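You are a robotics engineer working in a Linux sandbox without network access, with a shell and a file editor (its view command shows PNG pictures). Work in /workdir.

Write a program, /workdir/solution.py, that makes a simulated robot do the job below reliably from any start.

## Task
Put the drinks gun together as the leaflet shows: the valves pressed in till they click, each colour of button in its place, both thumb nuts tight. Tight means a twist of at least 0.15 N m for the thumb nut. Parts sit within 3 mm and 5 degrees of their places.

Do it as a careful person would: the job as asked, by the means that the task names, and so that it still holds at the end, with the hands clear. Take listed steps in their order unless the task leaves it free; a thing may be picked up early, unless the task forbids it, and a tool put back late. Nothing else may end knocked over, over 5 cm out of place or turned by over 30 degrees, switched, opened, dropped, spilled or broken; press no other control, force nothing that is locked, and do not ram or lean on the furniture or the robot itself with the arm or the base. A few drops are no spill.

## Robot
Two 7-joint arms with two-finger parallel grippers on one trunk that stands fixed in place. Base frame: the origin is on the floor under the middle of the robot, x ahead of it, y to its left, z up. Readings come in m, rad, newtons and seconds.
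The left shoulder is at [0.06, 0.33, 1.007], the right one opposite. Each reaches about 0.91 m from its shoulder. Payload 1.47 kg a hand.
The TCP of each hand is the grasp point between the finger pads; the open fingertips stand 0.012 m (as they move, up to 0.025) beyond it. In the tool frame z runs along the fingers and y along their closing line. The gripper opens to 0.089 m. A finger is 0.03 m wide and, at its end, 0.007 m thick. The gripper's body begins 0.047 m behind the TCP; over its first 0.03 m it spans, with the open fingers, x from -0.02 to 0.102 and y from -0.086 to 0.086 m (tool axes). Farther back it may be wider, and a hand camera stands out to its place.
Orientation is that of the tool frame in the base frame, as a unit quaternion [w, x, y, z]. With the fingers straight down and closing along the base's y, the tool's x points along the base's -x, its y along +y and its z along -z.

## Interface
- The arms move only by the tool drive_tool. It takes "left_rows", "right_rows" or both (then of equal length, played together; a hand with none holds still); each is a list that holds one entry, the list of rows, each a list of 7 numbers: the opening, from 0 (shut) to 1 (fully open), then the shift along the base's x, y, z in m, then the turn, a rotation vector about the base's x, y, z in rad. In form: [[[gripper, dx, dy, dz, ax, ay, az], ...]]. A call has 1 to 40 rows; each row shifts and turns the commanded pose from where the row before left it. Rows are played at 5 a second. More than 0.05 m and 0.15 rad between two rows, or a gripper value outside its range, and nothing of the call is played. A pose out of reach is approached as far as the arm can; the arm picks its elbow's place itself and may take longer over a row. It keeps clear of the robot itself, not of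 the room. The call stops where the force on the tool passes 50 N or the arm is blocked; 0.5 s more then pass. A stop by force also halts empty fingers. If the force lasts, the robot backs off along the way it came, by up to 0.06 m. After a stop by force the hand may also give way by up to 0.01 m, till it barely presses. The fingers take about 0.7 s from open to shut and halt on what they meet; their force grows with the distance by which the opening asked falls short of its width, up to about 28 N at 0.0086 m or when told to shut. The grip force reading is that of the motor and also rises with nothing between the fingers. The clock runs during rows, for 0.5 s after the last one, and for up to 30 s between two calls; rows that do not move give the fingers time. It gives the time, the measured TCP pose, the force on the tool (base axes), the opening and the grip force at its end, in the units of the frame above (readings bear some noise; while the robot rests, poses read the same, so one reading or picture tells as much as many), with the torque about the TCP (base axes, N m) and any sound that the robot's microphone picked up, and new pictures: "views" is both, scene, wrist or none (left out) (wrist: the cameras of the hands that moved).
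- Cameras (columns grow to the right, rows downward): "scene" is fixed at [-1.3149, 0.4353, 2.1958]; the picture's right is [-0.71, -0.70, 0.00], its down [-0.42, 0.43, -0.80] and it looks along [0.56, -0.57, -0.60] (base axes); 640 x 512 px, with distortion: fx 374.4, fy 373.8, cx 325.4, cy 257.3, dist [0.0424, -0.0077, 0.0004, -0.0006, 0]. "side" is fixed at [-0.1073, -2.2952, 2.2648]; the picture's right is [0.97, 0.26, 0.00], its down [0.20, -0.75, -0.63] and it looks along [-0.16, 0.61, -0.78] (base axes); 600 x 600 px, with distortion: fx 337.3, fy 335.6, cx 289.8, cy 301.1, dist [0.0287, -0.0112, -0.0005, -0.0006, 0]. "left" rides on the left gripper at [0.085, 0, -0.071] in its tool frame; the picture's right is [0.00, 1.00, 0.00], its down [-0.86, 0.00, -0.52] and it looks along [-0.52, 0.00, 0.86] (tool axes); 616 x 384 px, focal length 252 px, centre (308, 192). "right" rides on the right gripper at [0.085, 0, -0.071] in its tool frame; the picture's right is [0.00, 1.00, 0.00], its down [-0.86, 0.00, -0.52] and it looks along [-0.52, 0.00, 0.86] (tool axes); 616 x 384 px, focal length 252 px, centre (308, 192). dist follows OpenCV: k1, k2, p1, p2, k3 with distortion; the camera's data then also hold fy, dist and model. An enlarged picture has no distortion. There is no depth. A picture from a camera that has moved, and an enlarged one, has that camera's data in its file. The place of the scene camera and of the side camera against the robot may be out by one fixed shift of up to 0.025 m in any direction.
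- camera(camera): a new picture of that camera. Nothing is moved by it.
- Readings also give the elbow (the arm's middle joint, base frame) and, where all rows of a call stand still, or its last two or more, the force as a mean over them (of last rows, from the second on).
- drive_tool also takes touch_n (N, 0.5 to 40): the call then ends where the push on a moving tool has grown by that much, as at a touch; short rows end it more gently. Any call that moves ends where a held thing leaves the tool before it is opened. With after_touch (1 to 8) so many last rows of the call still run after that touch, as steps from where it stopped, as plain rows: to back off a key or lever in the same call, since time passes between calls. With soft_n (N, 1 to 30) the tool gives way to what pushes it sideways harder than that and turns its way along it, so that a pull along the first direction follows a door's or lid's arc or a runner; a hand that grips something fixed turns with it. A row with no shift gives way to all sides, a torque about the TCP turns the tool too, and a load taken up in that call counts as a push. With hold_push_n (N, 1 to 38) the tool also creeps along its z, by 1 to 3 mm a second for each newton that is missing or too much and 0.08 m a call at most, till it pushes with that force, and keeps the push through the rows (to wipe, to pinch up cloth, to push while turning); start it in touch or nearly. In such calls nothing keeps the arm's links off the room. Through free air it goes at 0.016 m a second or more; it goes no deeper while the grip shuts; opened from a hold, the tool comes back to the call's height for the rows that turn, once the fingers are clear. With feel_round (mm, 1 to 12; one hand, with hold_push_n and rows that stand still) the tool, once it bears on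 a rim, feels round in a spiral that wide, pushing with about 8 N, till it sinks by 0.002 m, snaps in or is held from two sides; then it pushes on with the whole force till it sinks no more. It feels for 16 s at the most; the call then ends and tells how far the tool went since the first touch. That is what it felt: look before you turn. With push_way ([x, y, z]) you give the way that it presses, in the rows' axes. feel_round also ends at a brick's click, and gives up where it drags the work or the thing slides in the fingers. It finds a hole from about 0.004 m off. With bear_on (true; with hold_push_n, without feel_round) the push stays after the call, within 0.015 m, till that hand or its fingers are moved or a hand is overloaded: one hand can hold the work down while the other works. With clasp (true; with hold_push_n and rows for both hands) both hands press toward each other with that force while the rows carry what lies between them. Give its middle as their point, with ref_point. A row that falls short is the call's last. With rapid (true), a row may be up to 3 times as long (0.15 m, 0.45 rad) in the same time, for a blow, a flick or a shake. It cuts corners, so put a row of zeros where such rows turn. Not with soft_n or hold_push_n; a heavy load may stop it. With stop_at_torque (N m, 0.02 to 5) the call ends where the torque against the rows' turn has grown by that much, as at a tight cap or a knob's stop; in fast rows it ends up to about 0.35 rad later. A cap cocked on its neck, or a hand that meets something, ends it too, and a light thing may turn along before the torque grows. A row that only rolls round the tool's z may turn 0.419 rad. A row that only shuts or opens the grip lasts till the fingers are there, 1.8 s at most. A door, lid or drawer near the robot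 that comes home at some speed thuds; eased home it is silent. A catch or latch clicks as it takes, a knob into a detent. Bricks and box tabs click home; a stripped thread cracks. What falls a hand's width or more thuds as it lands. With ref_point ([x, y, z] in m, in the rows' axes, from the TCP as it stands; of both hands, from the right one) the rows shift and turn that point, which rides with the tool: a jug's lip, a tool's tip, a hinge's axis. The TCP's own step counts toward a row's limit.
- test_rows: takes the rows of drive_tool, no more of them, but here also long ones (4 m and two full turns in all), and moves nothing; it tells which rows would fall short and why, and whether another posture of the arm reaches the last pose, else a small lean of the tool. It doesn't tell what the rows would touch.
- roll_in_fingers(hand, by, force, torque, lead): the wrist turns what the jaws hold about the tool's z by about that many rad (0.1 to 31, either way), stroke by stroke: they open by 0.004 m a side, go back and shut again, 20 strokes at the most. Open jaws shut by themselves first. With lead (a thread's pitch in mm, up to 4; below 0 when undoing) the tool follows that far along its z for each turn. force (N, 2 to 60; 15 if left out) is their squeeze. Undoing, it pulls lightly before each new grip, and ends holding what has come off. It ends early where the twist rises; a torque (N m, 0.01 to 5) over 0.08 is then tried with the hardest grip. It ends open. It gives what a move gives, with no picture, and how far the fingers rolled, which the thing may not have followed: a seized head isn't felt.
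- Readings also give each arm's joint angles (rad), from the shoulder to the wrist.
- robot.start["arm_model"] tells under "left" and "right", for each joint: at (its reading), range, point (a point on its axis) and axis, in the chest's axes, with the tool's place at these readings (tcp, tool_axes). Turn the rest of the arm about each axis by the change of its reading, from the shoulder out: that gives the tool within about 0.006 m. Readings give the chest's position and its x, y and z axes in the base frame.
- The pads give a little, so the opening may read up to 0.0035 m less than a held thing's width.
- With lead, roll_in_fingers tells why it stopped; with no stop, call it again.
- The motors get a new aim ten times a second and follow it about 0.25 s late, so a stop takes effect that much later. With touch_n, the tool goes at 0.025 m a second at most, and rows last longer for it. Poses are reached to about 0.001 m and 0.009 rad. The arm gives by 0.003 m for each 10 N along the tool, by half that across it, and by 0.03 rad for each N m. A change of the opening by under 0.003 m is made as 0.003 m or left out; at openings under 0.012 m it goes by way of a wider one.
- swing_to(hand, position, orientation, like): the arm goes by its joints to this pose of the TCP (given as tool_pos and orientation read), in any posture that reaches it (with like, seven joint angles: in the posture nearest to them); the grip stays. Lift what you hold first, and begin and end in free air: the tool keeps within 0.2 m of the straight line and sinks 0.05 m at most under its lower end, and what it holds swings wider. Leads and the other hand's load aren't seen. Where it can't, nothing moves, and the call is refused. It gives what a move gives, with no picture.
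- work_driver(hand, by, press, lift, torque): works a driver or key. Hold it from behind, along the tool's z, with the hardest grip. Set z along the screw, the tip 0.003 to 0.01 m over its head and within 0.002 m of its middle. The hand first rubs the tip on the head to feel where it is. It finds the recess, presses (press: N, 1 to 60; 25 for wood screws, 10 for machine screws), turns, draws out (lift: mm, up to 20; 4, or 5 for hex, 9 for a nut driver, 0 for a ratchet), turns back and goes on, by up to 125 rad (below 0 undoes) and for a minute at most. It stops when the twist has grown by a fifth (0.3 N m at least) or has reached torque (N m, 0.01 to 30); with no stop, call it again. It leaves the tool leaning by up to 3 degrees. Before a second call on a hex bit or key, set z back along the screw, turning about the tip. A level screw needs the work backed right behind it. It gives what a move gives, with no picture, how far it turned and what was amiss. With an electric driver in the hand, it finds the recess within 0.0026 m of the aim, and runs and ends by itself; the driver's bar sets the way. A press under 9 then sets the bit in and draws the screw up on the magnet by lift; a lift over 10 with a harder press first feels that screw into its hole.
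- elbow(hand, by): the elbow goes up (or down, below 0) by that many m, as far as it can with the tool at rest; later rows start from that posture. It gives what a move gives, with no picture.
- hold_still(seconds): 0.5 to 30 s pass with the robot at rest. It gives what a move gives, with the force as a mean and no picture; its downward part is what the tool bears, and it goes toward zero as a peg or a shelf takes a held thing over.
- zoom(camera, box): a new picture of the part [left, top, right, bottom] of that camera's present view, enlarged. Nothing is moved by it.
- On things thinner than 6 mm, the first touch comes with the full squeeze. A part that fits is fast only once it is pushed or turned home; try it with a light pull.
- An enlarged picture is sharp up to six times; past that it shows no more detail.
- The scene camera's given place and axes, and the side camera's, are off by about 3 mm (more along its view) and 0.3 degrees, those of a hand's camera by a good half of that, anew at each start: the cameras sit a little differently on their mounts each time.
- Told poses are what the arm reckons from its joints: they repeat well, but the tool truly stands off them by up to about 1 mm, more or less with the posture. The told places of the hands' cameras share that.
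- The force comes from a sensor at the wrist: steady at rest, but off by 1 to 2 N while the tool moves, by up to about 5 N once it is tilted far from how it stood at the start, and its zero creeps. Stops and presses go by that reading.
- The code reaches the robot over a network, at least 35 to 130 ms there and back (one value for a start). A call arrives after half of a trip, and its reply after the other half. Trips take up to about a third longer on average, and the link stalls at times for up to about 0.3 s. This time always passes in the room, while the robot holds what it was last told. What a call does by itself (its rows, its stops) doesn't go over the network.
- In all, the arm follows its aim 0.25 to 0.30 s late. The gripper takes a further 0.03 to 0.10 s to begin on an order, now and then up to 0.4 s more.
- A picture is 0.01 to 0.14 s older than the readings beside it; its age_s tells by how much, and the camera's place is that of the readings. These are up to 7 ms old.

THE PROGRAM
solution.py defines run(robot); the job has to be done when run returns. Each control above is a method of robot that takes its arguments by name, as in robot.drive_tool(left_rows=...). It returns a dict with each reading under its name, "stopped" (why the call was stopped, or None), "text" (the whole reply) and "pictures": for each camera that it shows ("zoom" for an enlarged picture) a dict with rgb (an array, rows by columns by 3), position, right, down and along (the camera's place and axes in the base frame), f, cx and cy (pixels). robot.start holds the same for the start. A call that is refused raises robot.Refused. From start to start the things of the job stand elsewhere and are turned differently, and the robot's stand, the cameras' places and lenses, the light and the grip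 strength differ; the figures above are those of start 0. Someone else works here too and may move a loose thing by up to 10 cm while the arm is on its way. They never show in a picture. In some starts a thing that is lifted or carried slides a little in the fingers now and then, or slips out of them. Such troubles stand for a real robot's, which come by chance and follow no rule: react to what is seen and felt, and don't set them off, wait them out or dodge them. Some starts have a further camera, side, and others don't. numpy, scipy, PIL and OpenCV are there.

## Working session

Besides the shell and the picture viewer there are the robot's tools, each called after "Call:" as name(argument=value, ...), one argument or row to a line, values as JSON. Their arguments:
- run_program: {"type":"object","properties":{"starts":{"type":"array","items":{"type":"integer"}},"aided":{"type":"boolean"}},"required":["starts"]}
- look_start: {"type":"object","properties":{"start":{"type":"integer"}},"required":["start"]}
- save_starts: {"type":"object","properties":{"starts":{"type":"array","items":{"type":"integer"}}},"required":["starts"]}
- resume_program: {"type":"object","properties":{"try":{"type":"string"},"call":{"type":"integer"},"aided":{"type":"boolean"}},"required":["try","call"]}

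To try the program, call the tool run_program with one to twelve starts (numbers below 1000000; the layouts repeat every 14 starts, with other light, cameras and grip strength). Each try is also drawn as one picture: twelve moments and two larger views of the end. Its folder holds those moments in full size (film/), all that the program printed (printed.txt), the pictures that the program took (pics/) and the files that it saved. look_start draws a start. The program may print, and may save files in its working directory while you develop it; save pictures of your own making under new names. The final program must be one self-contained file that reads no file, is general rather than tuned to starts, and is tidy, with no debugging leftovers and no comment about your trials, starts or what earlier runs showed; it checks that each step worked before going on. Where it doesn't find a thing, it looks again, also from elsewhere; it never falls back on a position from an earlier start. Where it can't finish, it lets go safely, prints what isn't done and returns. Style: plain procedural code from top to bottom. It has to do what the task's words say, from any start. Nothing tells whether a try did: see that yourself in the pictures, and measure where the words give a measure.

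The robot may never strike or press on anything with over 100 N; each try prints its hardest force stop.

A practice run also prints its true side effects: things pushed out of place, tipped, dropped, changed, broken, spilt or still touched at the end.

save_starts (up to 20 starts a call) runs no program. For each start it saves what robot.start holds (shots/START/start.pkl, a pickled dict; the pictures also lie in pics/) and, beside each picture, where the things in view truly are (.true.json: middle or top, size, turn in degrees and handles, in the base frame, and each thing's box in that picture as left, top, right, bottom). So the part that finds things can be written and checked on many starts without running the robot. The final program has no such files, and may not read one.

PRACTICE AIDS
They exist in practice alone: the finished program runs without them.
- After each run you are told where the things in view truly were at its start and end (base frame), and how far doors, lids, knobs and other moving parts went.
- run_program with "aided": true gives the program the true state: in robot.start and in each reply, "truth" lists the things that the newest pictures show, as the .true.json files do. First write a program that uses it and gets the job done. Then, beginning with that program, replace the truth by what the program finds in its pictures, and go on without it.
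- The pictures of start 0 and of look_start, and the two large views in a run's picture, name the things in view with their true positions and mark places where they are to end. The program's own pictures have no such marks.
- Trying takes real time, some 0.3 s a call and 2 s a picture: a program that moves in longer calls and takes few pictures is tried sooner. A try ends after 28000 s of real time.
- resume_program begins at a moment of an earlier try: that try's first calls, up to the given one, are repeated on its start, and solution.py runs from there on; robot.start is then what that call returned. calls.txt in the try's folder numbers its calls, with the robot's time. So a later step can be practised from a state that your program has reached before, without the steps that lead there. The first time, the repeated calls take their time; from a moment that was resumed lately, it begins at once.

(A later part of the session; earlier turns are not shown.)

```bash
cd /workdir && ls && wc -l src/*.py && cat build.py && cat src/a_head.py src/b_vis.py
```

```text
L
S
build.py
data
dev.py
devhooks.py
ed.py
geo.py
lib0.py
mont.py
pics
runs
shots
show.py
solution.py
src
src_old
src_v1
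src_v2
start0
t1.py
t10.py
t11.py
t12.py
t13.py
t14.py
t15.py
t16.py
t17.py
t18.py
t19.py
t2.py
t20.py
t21.py
t3.py
t4.py
t5.py
t6.py
t7.py
t8.py
t9.py
x1.py
x10.py
x11.py
x12.py
x13.py
x14.py
x15.py
x2.py
x3.py
x4.py
x5.py
x6.py
x7.py
x8.py
x9.py
xlib.py
  132 src/a_head.py
  121 src/b_vis.py
  323 src/c_models.py
  175 src/d_motion.py
  213 src/e_plan.py
  153 src/f_search.py
  193 src/g_handle.py
  143 src/g_stray.py
  249 src/g_tip.py
  264 src/h_job.py
 1966 total
import sys, glob
src=''.join(open(f).read() for f in sorted(glob.glob('src/*.py')))
if sys.argv[1]=='final':
    src=''.join(l for l in src.splitlines(True) if '#DEV' not in l)
else:
    src+=open('devhooks.py').read()
    if sys.argv[1]!='dev': src+=''.join(open(a).read() for a in sys.argv[1:])
open('solution.py','w').write(src)
compile(src,'solution.py','exec')
"""Put the drinks gun together: valves, retainer plate, buttons, face plate, thumb nuts.

The hands work leaning forward with the camera on the upper side, so that it looks
straight down. Every part is measured just before it is taken, again in the fingers,
and once more in its place. Lengths are in metres, angles in radians.
"""
import contextlib
import itertools

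import cv2
import numpy as np
from scipy.ndimage import maximum_filter
from scipy.spatial.transform import Rotation

MM = 0.001
UP = np.array([0.0, 0.0, 1.0])
HANDS = ("left", "right")

# The hand and its camera, in the tool frame.
FULL_OPENING = 0.0887
CAMERA_PLACE = np.array([0.085, 0.0, -0.071])
CAMERA_AXES = np.array([[0.0, 1.0, 0.0], [-0.8563, 0.0, -0.5164], [-0.5164, 0.0, 0.8563]])
JOINT_STIFFNESS = np.array([1150.0, 1150, 770, 770, 770, 615, 615])
TOOL_GIVE = np.array([0.15, 0.15, 0.3]) * MM
EASY_POSTURE = np.array([0.0, -0.3, 0.0, 2.1, 0.0, 1.0, 0.0])

# The kit. Round parts are stacks of (radius, bottom, top). The gun's frame has its origin in
# the middle of its top face, x from the handle to the far stud and y to the left.
USUAL_TABLE_HEIGHT = 0.73
GUN_HEIGHT = 73.5 * MM
GUN_BLOCKS = np.array([  # middle x and y, half length and width, top, bottom
    [0, 0, 63, 28, 0, -25], [-118, 0, 56, 17, -1, -28], [-191, 0, 17, 11, -4, -26], [22, 0, 12, 12, -25, -58],
    [58, 0, 10, 35, -14, -74], [-54, 0, 14, 35, -14, -74], [-150, 0, 7, 18, -28, -74], [-47, 0, 118, 41, -69, -74],
    *[[x, y, 4, 4, -66, -74] for x in (0, -110) for y in (-32, 32)]]) * MM
STACKS = {"valve": np.array([[7.0, 0, 16], [5.0, 16, 31]]) * MM,
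          "button": np.array([[9.5, 0, 1.5], [8.0, 1.5, 17]]) * MM,
          "nut": np.array([[6.7, 0, 11], [11.5, 11, 22]]) * MM}
RINGS = {"valve": np.array([[6.0, 0], [7, 5], [7, 11]]) * MM,  # further circles that show: radius, height
         "button": np.array([[5.7, 0]]) * MM, "nut": np.array([[3.3, 0]]) * MM}
PLATES = {"retainer": {"thickness": 5 * MM, "hole": 5.9 * MM},
          "face plate": {"thickness": 10 * MM, "hole": 9.0 * MM}}
PLATE_HALF = np.array([62.0, 27.0]) * MM
REST_HEIGHT = 12 * MM
VALVE_IN_RACK = 4 * MM
BORES = np.array([[x, y, 0.0] for x in (25, 0, -25) for y in (12.5, -12.5)]) * MM
LEAFLET_COLOURS = ("red", "yellow", "green", "orange", "white", "blue")
PART_COLOURS = {"valve": ("white",), "button": LEAFLET_COLOURS, "nut": ("yellow", "orange")}
TINTS = {  # hue and its spread, least and most saturation, brightness in the shade; all against the table's grey
    "valve": (46, 20, 0.08, 0.25, 0.8), "nut": (40, 14, 0.6, 1, 0.25),
    "red button": (350, 20, 0.4, 1, 0.25), "yellow button": (53, 21, 0.5, 1, 0.4),
    "green button": (128, 52, 0.35, 1, 0.2), "orange button": (21, 11, 0.6, 1, 0.4),
    "white button": (0, 180, 0, 0.12, 1.4), "blue button": (235, 50, 0.4, 1, 0.2)}
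STUDS = np.array([[51.0, 0, 0], [-51.0, 0, 0]]) * MM
STUD_HEIGHT = 25 * MM
SEAT_HEIGHTS = {"valve": -15.5 * MM, "retainer": 0.0, "button": 7 * MM, "face plate": 5 * MM, "nut": 15.5 * MM}

# How each part is held: how high over its foot the pads' lowest corners lie and how far behind
# its middle, its width there, and the openings for taking it and for letting it go.
GRIPS = {kind: dict(zip(("height", "behind", "width", "take", "release"), np.array(values) * MM))
         for kind, values in {"valve": (18.5, 2, 10, 24, 14), "button": (8, 1, 16, 29, 20),
                              "nut": (12, 1, 23, 36, 29), "retainer": (-3, 4, 54, 62, 60),
                              "face plate": (-2, 4, 54, 62, 60)}.items()}

# How each part goes in, as heights over its seat: where it first meets the gun, how far down the fingers
# take it, where it is well in and where it will do on a second go; then the pushes (N) that it may need.
ENTRIES = {kind: dict(zip(("rim", "deepest", "well in", "will do"), np.array(heights) * MM), pushes=pushes)
           for kind, heights, pushes in (("valve", (15.5, 6, 8.5, 12.5), (8, 13, 17, 20)),
                                         ("retainer", (25, 4, 11, 11), (2, 3, 4)),
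                                         ("button", (8.5, 2, 5, 5), (4, 7, 12)),
                                         ("face plate", (20, 2, 11, 11), (3, 4, 4, 5, 6)),
                                         ("nut", (9.5, 4, 7.5, 7.5), (3,)))}
NUT_STROKE = 0.8
TILTS = (-0.35, -0.2, 0.0, 0.25, 0.5, 0.75, 0.95, 1.1, 1.2)

# Where the cameras look the table over: x and y of the place under the camera, its height, and the
# y and the span of the picture's middle. The last two of the usual views look under the gun.
USUAL_VIEWS = ((-0.015, -0.125, 0.3, -0.125, 0.27), (-0.195, -0.125, 0.3, -0.125, 0.27), (-0.03, -0.18, 0.19, 0, 0.17),
               (-0.03, 0.18, 0.19, 0, 0.17), (-0.195, 0.125, 0.3, 0.125, 0.27), (-0.015, 0.125, 0.3, 0.125, 0.27))
FURTHER_VIEWS = ((0.06, 0.25, 0.3, 0.25, 0.3), (-0.14, 0.25, 0.3, 0.25, 0.3), (-0.2, 0, 0.25, 0, 0.3),
                 (0.08, 0, 0.3, 0, 0.3), (0.06, -0.25, 0.3, -0.25, 0.3), (-0.14, -0.25, 0.3, -0.25, 0.3))

state = {}


class Trouble(Exception):
    """A step did not work out; the caller looks again and tries anew."""


# ---------------------------------------------------------------- geometry

def turn(vector):
    return Rotation.from_rotvec(vector).as_matrix()


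def about_z(angle):
    return turn(UP * angle)


def heading(yaw):
    return np.array([np.cos(yaw), np.sin(yaw), 0.0])


def yaw_of(axes):
    return np.arctan2(axes[1, 0], axes[0, 0])


def wrap(angle, period=2 * np.pi):
    return (angle + period / 2) % period - period / 2


def unit(vectors):
    return vectors / np.linalg.norm(vectors, axis=-1, keepdims=True)


def raised(pose, height):
    return pose[0] + height * UP, pose[1]


def on_gun(points):
    """Points of the gun's frame in the base frame."""
    return state["gun"][0] + np.asarray(points) @ state["gun"][1].T


def table_height():
    return state["gun"][0][2] - GUN_HEIGHT


def leaning(yaw, tilt, roll=0.0):
    """Tool axes: fingers down, their tips swung forward along yaw by tilt, the camera on top."""
    z = np.sin(tilt) * heading(yaw) - np.cos(tilt) * UP
    x = np.cos(tilt) * heading(yaw) + np.sin(tilt) * UP
    return turn(roll * heading(yaw)) @ np.column_stack([x, np.cross(z, x), z])


# ---------------------------------------------------------------- pictures

def prepared(raw, hand):
    """A hand camera's picture with the tool's pose and the camera's corrected place."""
    axes = np.array([raw["right"], raw["down"], raw["along"]], float)
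    tool = Rotation.from_matrix(axes.T @ CAMERA_AXES).as_matrix()
    tcp = np.array(raw["position"]) - tool @ state["told_mount"][hand] - state["sag"][hand] * UP
    return {"rgb": np.asarray(raw["rgb"], np.float32), "axes": axes, "f": raw["f"],
            "centre": np.array([raw["cx"], raw["cy"]]) - 0.5, "tool": tool, "tcp": tcp,
            "eye": tcp + tool @ state["mount"][hand]}


def project(pic, points):
    seen = (points - pic["eye"]) @ pic["axes"].T
    return pic["centre"] + pic["f"] * seen[..., :2] / np.maximum(seen[..., 2:], 1e-3)


def on_level(pic, pixels, z):
    """The points at height z that are seen at some pixels."""
    rays = (np.asarray(pixels) - pic["centre"]) / pic["f"] @ pic["axes"][:2] + pic["axes"][2]
    return pic["eye"] + rays * (z - pic["eye"][2]) / np.minimum(rays[..., 2:], -1e-3)


def sample(image, pixels):
    """Image values at an array of pixel places; zero outside the image."""
    flat = pixels.reshape(-1, 2).astype(np.float32)
    padded = np.resize(flat, (-(-len(flat) // 1024) * 1024, 2)).reshape(-1, 1024, 2)
    values = cv2.remap(image, padded, None, cv2.INTER_LINEAR)
    values = values.reshape((-1,) + image.shape[2:])[:len(flat)]
    return values.reshape(pixels.shape[:-1] + image.shape[2:])


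def edge_tensor(rgb, blur):
    """Products of the relative colour gradients, in units of a just clear edge."""
    smooth = cv2.GaussianBlur(rgb, (0, 0), blur)
    window = 2 * int(3 * blur) + 3
    level = cv2.dilate(smooth.mean(axis=2), np.ones((window, window), np.uint8))
    level = cv2.blur(level, (window, window))[..., None] + np.float32(10)
    gx = cv2.Sobel(smooth, cv2.CV_32F, 1, 0, ksize=1) / level
    gy = cv2.Sobel(smooth, cv2.CV_32F, 0, 1, ksize=1) / level
    tensor = np.dstack([(gx * gx).sum(2), (gx * gy).sum(2), (gy * gy).sum(2)])
    energy = tensor[..., 0] + tensor[..., 2]
    grain = np.sqrt(np.percentile(energy[energy > 0], 35)) if energy.any() else 0.0
    return tensor / np.float32(2.0 * grain + 0.05 / blur) ** 2


def edge_support(pic, points, tangents, blur):
    """How strongly the picture shows an edge at each model point, from 0 to 1."""
    if ("edges", blur) not in pic:
        pic["edges", blur] = edge_tensor(pic["rgb"], blur)
    pixels = project(pic, points)
    t = project(pic, points + 1e-4 * tangents) - pixels
    t /= np.linalg.norm(t, axis=-1, keepdims=True) + 1e-12
    j = sample(pic["edges", blur], pixels)
    across = j[..., 0] * t[..., 1] ** 2 - 2 * j[..., 1] * t[..., 0] * t[..., 1] + j[..., 2] * t[..., 0] ** 2
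    along = j[..., 0] + j[..., 2] - across
    strength = np.sqrt(np.maximum(across - 3 * along, 0.0))
    return strength / (strength + 1.0)


def line(a, b, count):
    a, b = np.array(a, float), np.array(b, float)
    return np.hstack([np.linspace(a, b, count), np.tile(unit(b - a), (count, 1))])


def circle(x, y, z, radius, count=36):
    a = np.arange(count) * 2 * np.pi / count
    zero = np.zeros(count)
    return np.column_stack([x + radius * np.cos(a), y + radius * np.sin(a), z + zero,
                            -np.sin(a), np.cos(a), zero])


def moved(model, place, axes):
    return np.hstack([model[:, :3] @ axes.T + place, model[:, 3:] @ axes.T])


def fit_edges(views, pivot, freedoms, step=0.5 * MM, polished=4):
    """Move an edge model (rows of point and tangent) till it lies on the edges of some pictures.

    views: (picture, model as seen there) each. freedoms: (shift direction, turn axis, range) each.
    Gives the shift, the turn about pivot and the edges' mean support.
    """
    shifts, spins, limits = (np.array(column, float) for column in zip(*freedoms))
    speeds = [np.cross(shifts[:, None] + np.cross(spins[:, None], model[:, :3] - pivot), unit(model[:, :3] - pic["eye"]))
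              for pic, model in views]
    steps = step / np.linalg.norm(np.hstack(speeds), axis=2).max(axis=1).clip(1e-3)

    def scores(trials, blur, most):
        rotations = Rotation.from_rotvec(trials @ spins).as_matrix().transpose(0, 2, 1)
        support = []
        for pic, model in views:
            pixel = (pivot - pic["eye"]) @ pic["axes"][2] / pic["f"]
            points = (model[:, :3] - pivot) @ rotations + (pivot + trials @ shifts)[:, None]
            support.append(edge_support(pic, points, model[:, 3:] @ rotations, np.clip(round(blur / pixel, 1), 1, most)))
        return np.hstack(support).mean(axis=1)

    grid = np.array(list(itertools.product(*[np.linspace(-r, r, 2 * int(np.ceil(r / s)) + 1)
                                             for r, s in zip(limits, steps)])))
    values = np.concatenate([scores(part, 0.6 * step, 5) for part in np.array_split(grid, 1 + len(grid) // 1000)])
    around = np.array(list(itertools.product((-1.0, 0.0, 1.0), repeat=len(freedoms)))) * steps
    tried, results = [], []
    for start in grid[np.argsort(-values)[:200]]:
        if len(tried) < polished and all(np.abs((start - other) / steps).max() >= 1.5 for other in tried):
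            tried.append(start)
            for scale in (0.6, 0.4, 0.3, 0.2, 0.15, 0.1, 0.07, 0.05, 0.03):
                trials = np.clip(start + scale * around, -limits - steps, limits + steps)
                local = scores(trials, 0.12 * MM, 2)
                start = trials[np.argmax(local)]
            results.append((local.max(), start))
    support, best = max(results, key=lambda result: result[0], default=(values.max(), grid[np.argmax(values)]))
    return best @ shifts, turn(best @ spins), float(support)


def slide(direction, limit):
    return direction, np.zeros(3), limit


def spin(axis, limit):
    return np.zeros(3), axis, limit
```

```bash
cd /workdir && cat src/c_models.py src/d_motion.py
```

```text
# ---------------------------------------------------------------- edge models

def rectangle(half, z, count=24):
    corners = [(half[0] * a, half[1] * b, z) for a, b in ((1, 1), (1, -1), (-1, -1), (-1, 1))]
    return np.vstack([line(a, b, count)[1:-1] for a, b in zip(corners, corners[1:] + corners[:1])])


def finger_model():
    """The edges of the fully open fingers in the tool frame."""
    edges = []
    for side in (1, -1):
        y, back = side * FULL_OPENING / 2, side * (FULL_OPENING / 2 + 7.5 * MM)
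        edges += [line([-0.011, y, 0.011], [0.011, y, 0.011], 30),
                  line([-0.01435, y, 0.008], [-0.01435, y, -0.02], 30),
                  line([0.01435, y, 0.008], [0.01435, y, -0.02], 20),
                  line([0.015, back, 0.006], [0.015, back, -0.018], 20)]
    return np.vstack(edges)


def work_model():
    """The edges of the gun, as far as it is built, that show from above."""
    built = [kind for kind, _ in state["built"]]
    plates = [kind for kind in built if kind in PLATES]
    if plates:
        edges = [rectangle(PLATE_HALF, SEAT_HEIGHTS[plates[-1]] + part_height(plates[-1]), 12)]
        edges += [circle(x, y, STUD_HEIGHT - 0.3 * MM, 2.8 * MM, 40) for x, y, _ in STUDS if "nut" not in built]
    else:
        edges = [rectangle(PLATE_HALF + 0.5 * MM, 0.0)]
    for index, (x, y, _) in enumerate(BORES):
        kind = "button" if index < built.count("button") else "valve" if index < built.count("valve") else None
        if kind:
            radius, _, top = STACKS[kind][-1] + [0, 0, SEAT_HEIGHTS[kind]]
            edges += [circle(x, y, top, radius - MM, 24), circle(x, y, top - MM, radius, 24)]
        else:
            edges += [circle(x, y, 0.0, 8.2 * MM, 24), circle(x, y, -MM, 7.2 * MM, 24)]
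    return np.vstack(edges)


def plate_model(name):
    """The top edges of a plate, from the middle of its underside."""
    top, radius = PLATES[name]["thickness"], PLATES[name]["hole"]
    return np.vstack([circle(x, y, top, radius, 24) for x, y, _ in BORES]
                     + [circle(x, y, top, 3.8 * MM, 14) for x, y, _ in STUDS] + [rectangle(PLATE_HALF, top)])


def sight_lines(points, eye, length, step):
    return points[:, None] + unit(eye - points)[:, None] * np.arange(0.7 * MM, length, step)[:, None]


def round_model(kind, eye, place, axes):
    """The edges of a round part that can be seen from eye."""
    stack = STACKS[kind]
    eye = (eye - place) @ axes
    edges = [circle(0, 0, z, radius) for radius, z in [*RINGS[kind], (stack[-1, 0] - MM, stack[-1, 2])]]
    for radius, bottom, top in stack:
        rim = top - MM if top - bottom > 3 * MM else top
        edges += [circle(0, 0, rim, radius, 48), circle(0, 0, bottom, radius)]
        off_axis = np.hypot(eye[0], eye[1])
        count = int((rim - bottom) * off_axis / np.linalg.norm(eye) / (0.7 * MM))
        if count > 1 and off_axis > radius:
            for side in (1, -1):
                foot = radius * heading(np.arctan2(eye[1], eye[0]) + side * np.arccos(radius / off_axis))
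                edges.append(line(foot + bottom * UP, foot + rim * UP, count))
    edges = np.vstack(edges)
    sight = sight_lines(edges[:, :3], eye, 0.035, 0.7 * MM)
    hidden = np.zeros(len(edges), bool)
    for radius, bottom, top in stack:
        inside = np.hypot(sight[..., 0], sight[..., 1]) < radius - 0.2 * MM
        hidden |= (inside & (sight[..., 2] > bottom) & (sight[..., 2] < top - MM)).any(axis=1)
    return moved(edges[~hidden], place, axes)


def part_model(kind, eye, place, axes):
    return moved(plate_model(kind), place, axes) if kind in PLATES else round_model(kind, eye, place, axes)


def part_height(kind):
    return PLATES[kind]["thickness"] if kind in PLATES else STACKS[kind][-1, 2]


def part_points(kind):
    """Points on a part's outline, in its own frame."""
    if kind in PLATES:
        return np.vstack([rectangle(PLATE_HALF * share, 0.0) for share in (1.0, 0.6, 0.2)])[:, :3]
    return np.vstack([circle(0, 0, z, radius, 16) for radius, *ends in STACKS[kind] for z in ends])[:, :3]


def fingertip(opening):
    """How far the fingertips stand beyond the TCP: the fingers swing on 55 mm links."""
    return np.sqrt(0.055 ** 2 - (opening / 2 - 0.0089) ** 2) - 0.030


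def corner_pose(point, yaw, tilt, opening, roll=0.0):
    """The tool's pose with the middle between the pads' lowest corners at point."""
    axes = leaning(yaw, tilt, roll)
    return point - axes @ [-0.015 if tilt >= 0 else 0.015, 0, fingertip(opening)], axes


def behind_fingers(pic, points):
    sight = (sight_lines(points, pic["eye"], 0.3, 2 * MM) - pic["tcp"]) @ pic["tool"]
    out = np.abs(sight[..., 1]) - pic["opening"] / 2
    back = fingertip(pic["opening"]) - sight[..., 2]
    thickness = np.interp(back, [0, 0.006, 0.03, 0.06], [0.009, 0.014, 0.018, 0.05])
    return ((out > -0.6 * MM) & (out < thickness) & (np.abs(sight[..., 0]) < 0.016) & (back > -MM)).any(axis=1)


def in_view(pic, model):
    """The part of a model that is in the picture and not behind the fingers."""
    pixels = project(pic, model[:, :3])
    inside = ((pixels > 3) & (pixels < np.array(pic["rgb"].shape[1::-1]) - 3)).all(axis=1)
    return model[inside & ~behind_fingers(pic, model[:, :3])]


# ---------------------------------------------------------------- finding things

def plan_view(pic, z, cell=0.8 * MM, reach=0.4):
    """The picture laid out on the level z: a map of colours and the base x, y of its corner."""
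    height, width = pic["rgb"].shape[:2]
    below = on_level(pic, (width / 2, height / 2), z)[:2]
    frame = [on_level(pic, (u, v), z)[:2] for u in (0, width) for v in (0, height)]
    low = np.maximum(np.min(frame, axis=0), below - reach)
    high = np.minimum(np.max(frame, axis=0), below + reach)
    xs, ys = np.meshgrid(np.arange(low[0], high[0], cell), np.arange(low[1], high[1], cell))
    pixels = project(pic, np.dstack([xs, ys, np.full(xs.shape, z)])).astype(np.float32)
    return {"rgb": cv2.remap(pic["rgb"], pixels, None, cv2.INTER_LINEAR), "corner": low, "cell": cell, "z": z}


def ring_map(view, radius):
    """For each place of a plan view, how well a circle of this radius is drawn round it."""
    if "lines" not in view:
        tensor = edge_tensor(view["rgb"], 1.0)
        energy = tensor[..., 0] + tensor[..., 2] + np.float32(1e-6)
        weight = np.sqrt(energy) / (np.sqrt(energy) + 1) / energy
        view["lines"] = (tensor[..., 0] - tensor[..., 2]) * weight, 2 * tensor[..., 1] * weight
    r = radius / view["cell"]
    y, x = np.mgrid[-int(r) - 3:int(r) + 4, -int(r) - 3:int(r) + 4]
    band = np.exp(-0.5 * ((np.hypot(x, y) - r) / 0.8) ** 2)
    band /= band.sum()
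    angle = 2 * np.arctan2(y, x)
    return (cv2.filter2D(view["lines"][0], -1, (band * np.cos(angle)).astype(np.float32))
            + cv2.filter2D(view["lines"][1], -1, (band * np.sin(angle)).astype(np.float32)))


def peaks(view, score, least, most=150):
    rows, columns = np.nonzero((score == maximum_filter(score, 9)) & (score > least))
    order = np.argsort(-score[rows, columns])[:most]
    places = view["corner"] + view["cell"] * np.column_stack([columns, rows])[order]
    return np.column_stack([places, np.full(len(places), view["z"])]), score[rows, columns][order]


def hole_patterns(pic, z, radius):
    """Places and yaws, best first, at which the six-hole pattern shows on the level z."""
    view = plan_view(pic, z)
    rings = ring_map(view, radius)
    seeds, _ = peaks(view, rings, 0.15)
    rings = cv2.dilate(rings, np.ones((3, 3), np.uint8))
    yaws = np.radians(np.arange(0, 360, 2.0))
    turns = Rotation.from_rotvec(yaws[:, None] * UP).as_matrix().transpose(0, 2, 1)
    found = []
    for seed in seeds:
        holes = seed + (BORES - BORES[2]) @ turns
        values = sample(rings, (holes[..., :2] - view["corner"]) / view["cell"])
        values = 0.5 * values.mean(axis=1) + 0.5 * np.sort(values, axis=1)[:, 1]
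        best = np.argmax(values)
        found.append((float(values[best]), holes[best].mean(axis=0), yaws[best]))
    return sorted((f for f in found if f[0] > 0.2), key=lambda f: -f[0])[:6]


def greyed(pic):
    """The picture's colours with the table's grey as (1, 1, 1)."""
    if "greyed" not in pic:
        pixels = pic["rgb"][::4, ::4].reshape(-1, 3)
        top = pixels.max(axis=1)
        dull = pixels[(top - pixels.min(axis=1) < 0.25 * top) & (top > 0.6 * np.median(top)) & (top < 245)]
        pic["greyed"] = pic["rgb"] / (np.median(dull if len(dull) > 50 else pixels, axis=0) + 1)
    return pic["greyed"]


def colours_at(pic, points):
    return sample(greyed(pic), project(pic, points))


def likeness(pic, name):
    """For each pixel, from 0 to 1, how well it has the colour of the part of this name."""
    if ("like", name) not in pic:
        middle, spread, palest, deepest, bright = TINTS[name]
        hue, saturation, value = cv2.split(cv2.cvtColor(cv2.GaussianBlur(greyed(pic), (0, 0), 1.2), cv2.COLOR_RGB2HSV))
        fitting = (np.abs(wrap(hue - middle, 360)) <= spread) & (saturation >= palest) & (saturation <= deepest)
        pic["like", name] = fitting * np.clip(2 * value / bright - 1, 0, 1)
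    return pic["like", name]


def novelty(pic, before):
    """For each pixel, from 0 to 1, how far it differs from an earlier picture taken from the same place."""
    now, old = (np.log(cv2.GaussianBlur(greyed(each), (0, 0), 1.0) + 0.15) for each in (pic, before))
    rows, columns = np.indices(now.shape[:2])
    old = sample(old, project(before, on_level(pic, np.dstack([columns, rows]), table_height())))
    near = np.ones((5, 5), np.uint8)
    return np.clip(np.maximum(now - cv2.dilate(old, near), cv2.erode(old, near) - now).max(axis=2) / 0.15, 0, 1)


def disc(place, radius):
    return np.vstack([circle(*place, share * radius, 20)[:, :3] for share in (0.35, 0.6, 0.8, 1.0)])


def colour_name(pic, points):
    hue, saturation, value = cv2.cvtColor(np.float32([colours_at(pic, points)]), cv2.COLOR_RGB2HSV)[0].T
    vivid = saturation >= np.median(saturation)
    if np.median(saturation[vivid]) < 0.27:
        return "white" if np.percentile(value, 70) > 1.12 else "grey"
    mean_hue = np.degrees(np.angle(np.exp(1j * np.radians(hue[vivid])).mean())) % 360
    return ("red", "orange", "yellow", "green", "blue", "red")[np.searchsorted([10, 32, 75, 180, 290], mean_hue)]


def colour_of(pic, kind, place):
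    """The colour of an upright round part's top."""
    radius, _, top = STACKS[kind][-1]
    return colour_name(pic, disc(place + top * UP, radius - 1.5 * MM))


def evenness(pic, kind, place):
    """The share of the rim of an upright round part's top that is of one colour."""
    radius, _, top = STACKS[kind][-1]
    rim = colours_at(pic, circle(*(place + top * UP), radius - 1.3 * MM, 40)[:, :3])
    usual = np.median(rim, axis=0)
    return np.mean(np.linalg.norm(rim - usual, axis=1) < 0.22 * np.linalg.norm(usual))


def label_yaw(pic, place, near):
    """Which way is up on a button's label: of the two readings, the one nearer to this yaw."""
    grid = np.mgrid[-26:27, -26:27].reshape(2, -1).T * 0.25 * MM
    grid = grid[np.hypot(*grid.T) < 6.5 * MM]
    shade = colours_at(pic, place + np.column_stack([grid, np.full(len(grid), part_height("button"))])).sum(axis=1)
    ink = np.abs(shade - np.median(shade[np.hypot(*grid.T) > 5.5 * MM]))
    ink = (ink - 0.25 * ink.max()).clip(0)
    along = np.angle(ink @ (grid[:, 0] + 1j * grid[:, 1]) ** 2) / 2
    return near + wrap(along + np.pi / 2 - near, np.pi)


def middle_of(kind, place, axes):
    return place + axes[:, 2] * part_height(kind) / 2


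def fit_part(pics, kind, place, axes, freedoms, step=0.5 * MM, polished=4):
    """Fit a part's edges near a pose. Gives the new pose and the edges' support."""
    views = [(pic, in_view(pic, part_model(kind, pic["eye"], place, axes))) for pic in pics]
    if min(len(model) for _, model in views) < 30:
        return (place, axes), 0.0
    middle = middle_of(kind, place, axes)
    shift, rotation, support = fit_edges(views, middle, freedoms, step, polished)
    return (middle + shift + rotation @ (place - middle), rotation @ axes), support


def kind_of(name):
    return "button" if name.endswith("button") else name


def match_part(pics, name, start, freedoms, **options):
    """Fit a part near a pose. Gives the new pose and how well the edges and the colour agree with it."""
    kind = kind_of(name)
    (place, axes), support = fit_part(pics, kind, *start, freedoms, **options)
    if kind in STACKS:
        inner = middle_of(kind, place, axes) + 0.6 * (part_points(kind) - UP * part_height(kind) / 2) @ axes.T
        support *= min(1.0, 0.5 + 0.7 * np.mean([sample(likeness(pic, name), project(pic, inner)) for pic in pics]))
    return (place, axes), support


def level_slides(limit):
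    return [slide(axis, limit) for axis in np.eye(3)[:2]]


def in_kit_area(place, margin=0.0):
    x, y, _ = (place - state["gun"][0]) @ state["gun"][1]
    return -0.31 < x < 0.11 + margin and abs(y) < 0.33 + margin


def racks_in(pic):
    """The blue valve rack, as a block, if all of it shows."""
    view = plan_view(pic, table_height() + REST_HEIGHT)
    red, _, blue = cv2.GaussianBlur(view["rgb"], (0, 0), 1.0).transpose(2, 0, 1)
    outlines = cv2.findContours(np.uint8(blue > 1.45 * red + 4), cv2.RETR_EXTERNAL, cv2.CHAIN_APPROX_SIMPLE)[0]
    racks = []
    for middle, size, angle in map(cv2.minAreaRect, outlines):
        place, half = view["corner"] + view["cell"] * np.array(middle), view["cell"] * np.array(size) / 2
        if min(half) > 0.025 and max(half) < 0.08:
            racks.append(block(place, np.radians(angle), half, view["z"]))
    return racks


def plates_in(pic):
    found = []
    for kind, plate in PLATES.items():
        level = table_height() + REST_HEIGHT
        for _, place, yaw in hole_patterns(pic, level + plate["thickness"], plate["hole"])[:2]:
            start = np.append(place[:2], level), about_z(yaw)
            freedoms = level_slides(2 * MM) + [slide(UP, 6 * MM), spin(UP, 0.04)]
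            fitted, support = fit_part([pic], kind, *start, freedoms, step=1.2 * MM)
            if support > 0.6 and in_kit_area(place):
                found.append({"kind": kind, "name": kind, "pose": fitted, "support": support})
    return found


def round_parts_in(pic):
    """The valves, buttons and nuts that stand upright on the table or in the rack."""
    found = []
    for kind, stack in STACKS.items():
        level = table_height() + (VALVE_IN_RACK if kind == "valve" else 0.0)
        view = plan_view(pic, level + stack[-1, 2] - MM)
        for place in peaks(view, ring_map(view, stack[-1, 0] - 0.3 * MM), 0.18, 24)[0]:
            place[2] = level
            colour = colour_of(pic, kind, place)
            if colour not in PART_COLOURS[kind] or not in_kit_area(place):
                continue
            (place, axes), support = fit_part([pic], kind, place, np.eye(3), level_slides(1.5 * MM))
            if support < 0.53 or evenness(pic, kind, place) < 0.6:
                continue
            if kind == "button":
                axes = about_z(label_yaw(pic, place, yaw_of(state["gun"][1])))
            name = f"{colour} button" if kind == "button" else kind
            found.append({"kind": kind, "name": name, "pose": (place, axes), "support": support})
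    return found


# ---------------------------------------------------------------- moving and looking

def call(control, **arguments):
    try:
        reply = getattr(state["robot"], control)(**arguments)
    except state["robot"].Refused as refusal:
        raise Trouble(f"{control} was refused: {refusal}") from refusal
    if "left_tool_pos" in reply:
        state["reading"] = reply
    trace(control, arguments, reply)  #DEV
    return reply


def reading(hand, name):
    return np.array(state["reading"][f"{hand}_{name}"])


def pose(hand):
    axes = Rotation.from_quat(np.roll(reading(hand, "orientation"), -1)).as_matrix()
    return reading(hand, "tool_pos") - state["sag"][hand] * UP, axes


def row(hand, shift=(0, 0, 0), rotation=(0, 0, 0)):
    return [float(v) for v in (np.clip(state["jaws"][hand] / FULL_OPENING, 0, 1), *shift, *rotation)]


def rows_through(hand, poses, pace, turn_pace=0.12):
    rows = []
    for (p0, a0), (p1, a1) in zip([state["aim"][hand]] + list(poses), poses):
        rotation = Rotation.from_matrix(a1 @ a0.T).as_rotvec()
        count = int(max(1, np.ceil(np.linalg.norm(p1 - p0) / pace), np.ceil(np.linalg.norm(rotation) / turn_pace)))
        rows += [row(hand, (p1 - p0) / count, rotation / count)] * count
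    return rows


def play(hand, rows, **options):
    """Play rows and keep count of the commanded pose, which is finer than the motors' steps."""
    track = [state["aim"][hand]]
    reply = call("drive_tool", **{f"{hand}_rows": [rows]}, **options)
    for step in np.repeat(np.array(rows) / 10, 10, axis=0):
        track.append((track[-1][0] + step[1:4], turn(step[4:]) @ track[-1][1]))
    place, axes = pose(hand)
    if "on the row's line" in reply["text"]:
        track.append(min(track, key=lambda p: np.linalg.norm(p[0] - place) + 0.01 * np.linalg.norm(p[1] - axes)))
    elif reply["stopped"] or "out of reach" in reply["text"]:
        track.append((place, axes))
    state["aim"][hand] = track[-1]
    if state["held"] and "left the tool" in (reply["stopped"] or ""):
        raise Trouble("the part slipped out of the fingers")
    return reply


def go(hand, *poses, pace=0.04, settle=0, **options):
    """Move through poses. Gives why the move was stopped, or None."""
    rows = rows_through(hand, poses, pace) + [row(hand)] * settle
    for first in range(0, len(rows), 40):
        stopped = play(hand, rows[first:first + 40], **options)["stopped"]
        if stopped:
            return stopped
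    return None


def move(hand, *poses, **options):
    """Move through free air."""
    stopped = go(hand, *poses, **options)
    if "left the tool" in (stopped or ""):
        stopped = go(hand, poses[-1], **options)
    if stopped or np.linalg.norm(pose(hand)[0] - poses[-1][0]) > 8 * MM:
        raise Trouble(f"the {hand} hand did not get where it was sent ({stopped or 'out of reach'})")


def settle_at(hand, target):
    """Go to a pose in free air and correct what the motors' coarse steps leave over."""
    move(hand, target, pace=0.01, settle=1)
    miss = (target[0] - pose(hand)[0]) * [1, 1, 0]
    if np.linalg.norm(miss) > 0.7 * MM:
        play(hand, [row(hand, 0.6 * miss), row(hand)])


def lift(hand, height, pace=0.01):
    move(hand, raised(state["aim"][hand], height), pace=pace)


def feel_down(hand, depth, touch=3.0, pace=1.5 * MM):
    """Sink straight down till the hand touches something. Gives whether it did."""
    state["rest_force"][hand] = reading(hand, "contact_force")
    return bool(go(hand, raised(state["aim"][hand], -depth), pace=pace, touch_n=touch))


def wiggle(hand):
    """Circle and twist a little, so that what the hand bears on can slip off an edge into its hole."""
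    place, axes = state["aim"][hand]
    circuit = [(place + 1.3 * MM * heading(angle), about_z(0.012 * np.sin(1.5 * angle)) @ axes)
               for angle in np.arange(16) * np.pi / 4]
    go(hand, *circuit, (place, axes), settle=2)


def set_jaws(hand, opening):
    state["jaws"][hand] = opening
    play(hand, [row(hand)])
    return float(reading(hand, "opening"))


def give(hand):
    """How the tool's pose yields to a force and a torque on it, as a 6 x 6 matrix."""
    model = state["arm_model"][hand]
    axes, origin, joints = np.array(state["reading"]["chest axes"]).T, np.zeros(3), []
    for point, axis, start, angle in zip(model["point"], model["axis"], model["at"], reading(hand, "joint angles")):
        point, axis = axes @ point + origin, axes @ unit(np.array(axis))
        joints.append((point, axis))
        step = turn(axis * (angle - start))
        axes, origin = step @ axes, step @ (origin - point) + point
    tcp = axes @ model["tcp"] + origin
    jacobian = np.array([[*np.cross(axis, tcp - point), *axis] for point, axis in joints]).T
    matrix = jacobian / JOINT_STIFFNESS @ jacobian.T
    tool = pose(hand)[1]
    matrix[:3, :3] += tool * TOOL_GIVE @ tool.T
    return matrix


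def force(hand):
    return reading(hand, "contact_force") - state["rest_force"][hand]


def bear_down(hand, push):
    """Lean on what the hand touches with this force, straight down. Gives the reply."""
    step = give(hand)[:, :3] @ (force(hand) - push * UP)
    return play(hand, [row(hand, step[:3] / 2, step[3:] / 2)] * 2 + [row(hand)] * 2)


def look(hand, point=None, span=None):
    """A picture from a hand; with a point, enlarged so that it is about span high there."""
    if point is None:
        raw = call("camera", camera=hand)["pictures"][hand]
    else:
        place, axes = pose(hand)
        seen = CAMERA_AXES @ ((point - place) @ axes - state["mount"][hand])
        centre, f = state["lens"][hand]
        half = centre * np.clip(f * span / (2 * centre[1] * max(seen[2], 0.02)), 1 / 6, 1)
        middle = np.clip(centre + f * seen[:2] / max(seen[2], 0.02), half, 2 * centre - half)
        box = [float(v) for v in (*(middle - half), *(middle + half))]
        raw = call("zoom", camera=hand, box=box)["pictures"]["zoom"]
    pic = prepared(raw, hand)
    pic.update(hand=hand, opening=float(reading(hand, "opening")))
    keep(pic)  #DEV
    return pic


def calibrate_camera(hand):
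    """Find how the camera sits on its mount from the outline of the open fingers."""
    pic = look(hand, pose(hand)[0], 0.075)
    shift, _, support = fit_edges([(pic, moved(finger_model(), pic["tcp"], pic["tool"]))], pic["tcp"],
                                  [slide(axis, 6 * MM) for axis in pic["tool"].T], step=0.8 * MM)
    if support > 0.55:
        state["mount"][hand] = state["mount"][hand] - shift @ pic["tool"]
        state["calibrated"].add(hand)
    log("mount", hand, state["mount"][hand] / MM, support)  #DEV


def begin(robot):
    state.clear()
    state.update(robot=robot, reading=robot.start, arm_model=robot.start["arm_model"], calibrated=set(),
                 rest_force={}, aim={}, jaws={}, told_mount={}, mount={}, lens={}, shoulder={},
                 working=None, held=None, gun=None, seen_from=None, built=[], loose=[], fixtures={},
                 first_views={}, wanted=[], mishaps=[], sag=dict.fromkeys(HANDS, 0.0))
    for hand in HANDS:
        raw = robot.start["pictures"][hand]
        axes = np.array([raw["right"], raw["down"], raw["along"]]).T @ CAMERA_AXES
        state["told_mount"][hand] = state["mount"][hand] = (raw["position"] - pose(hand)[0]) @ axes
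        state["lens"][hand] = np.array([raw["cx"], raw["cy"]]), raw["f"]
        state["jaws"][hand], state["aim"][hand] = FULL_OPENING, pose(hand)
        state["shoulder"][hand] = robot.start["chest position"] + (
            np.array(robot.start["arm_model"][hand]["point"][0]) @ robot.start["chest axes"])
```

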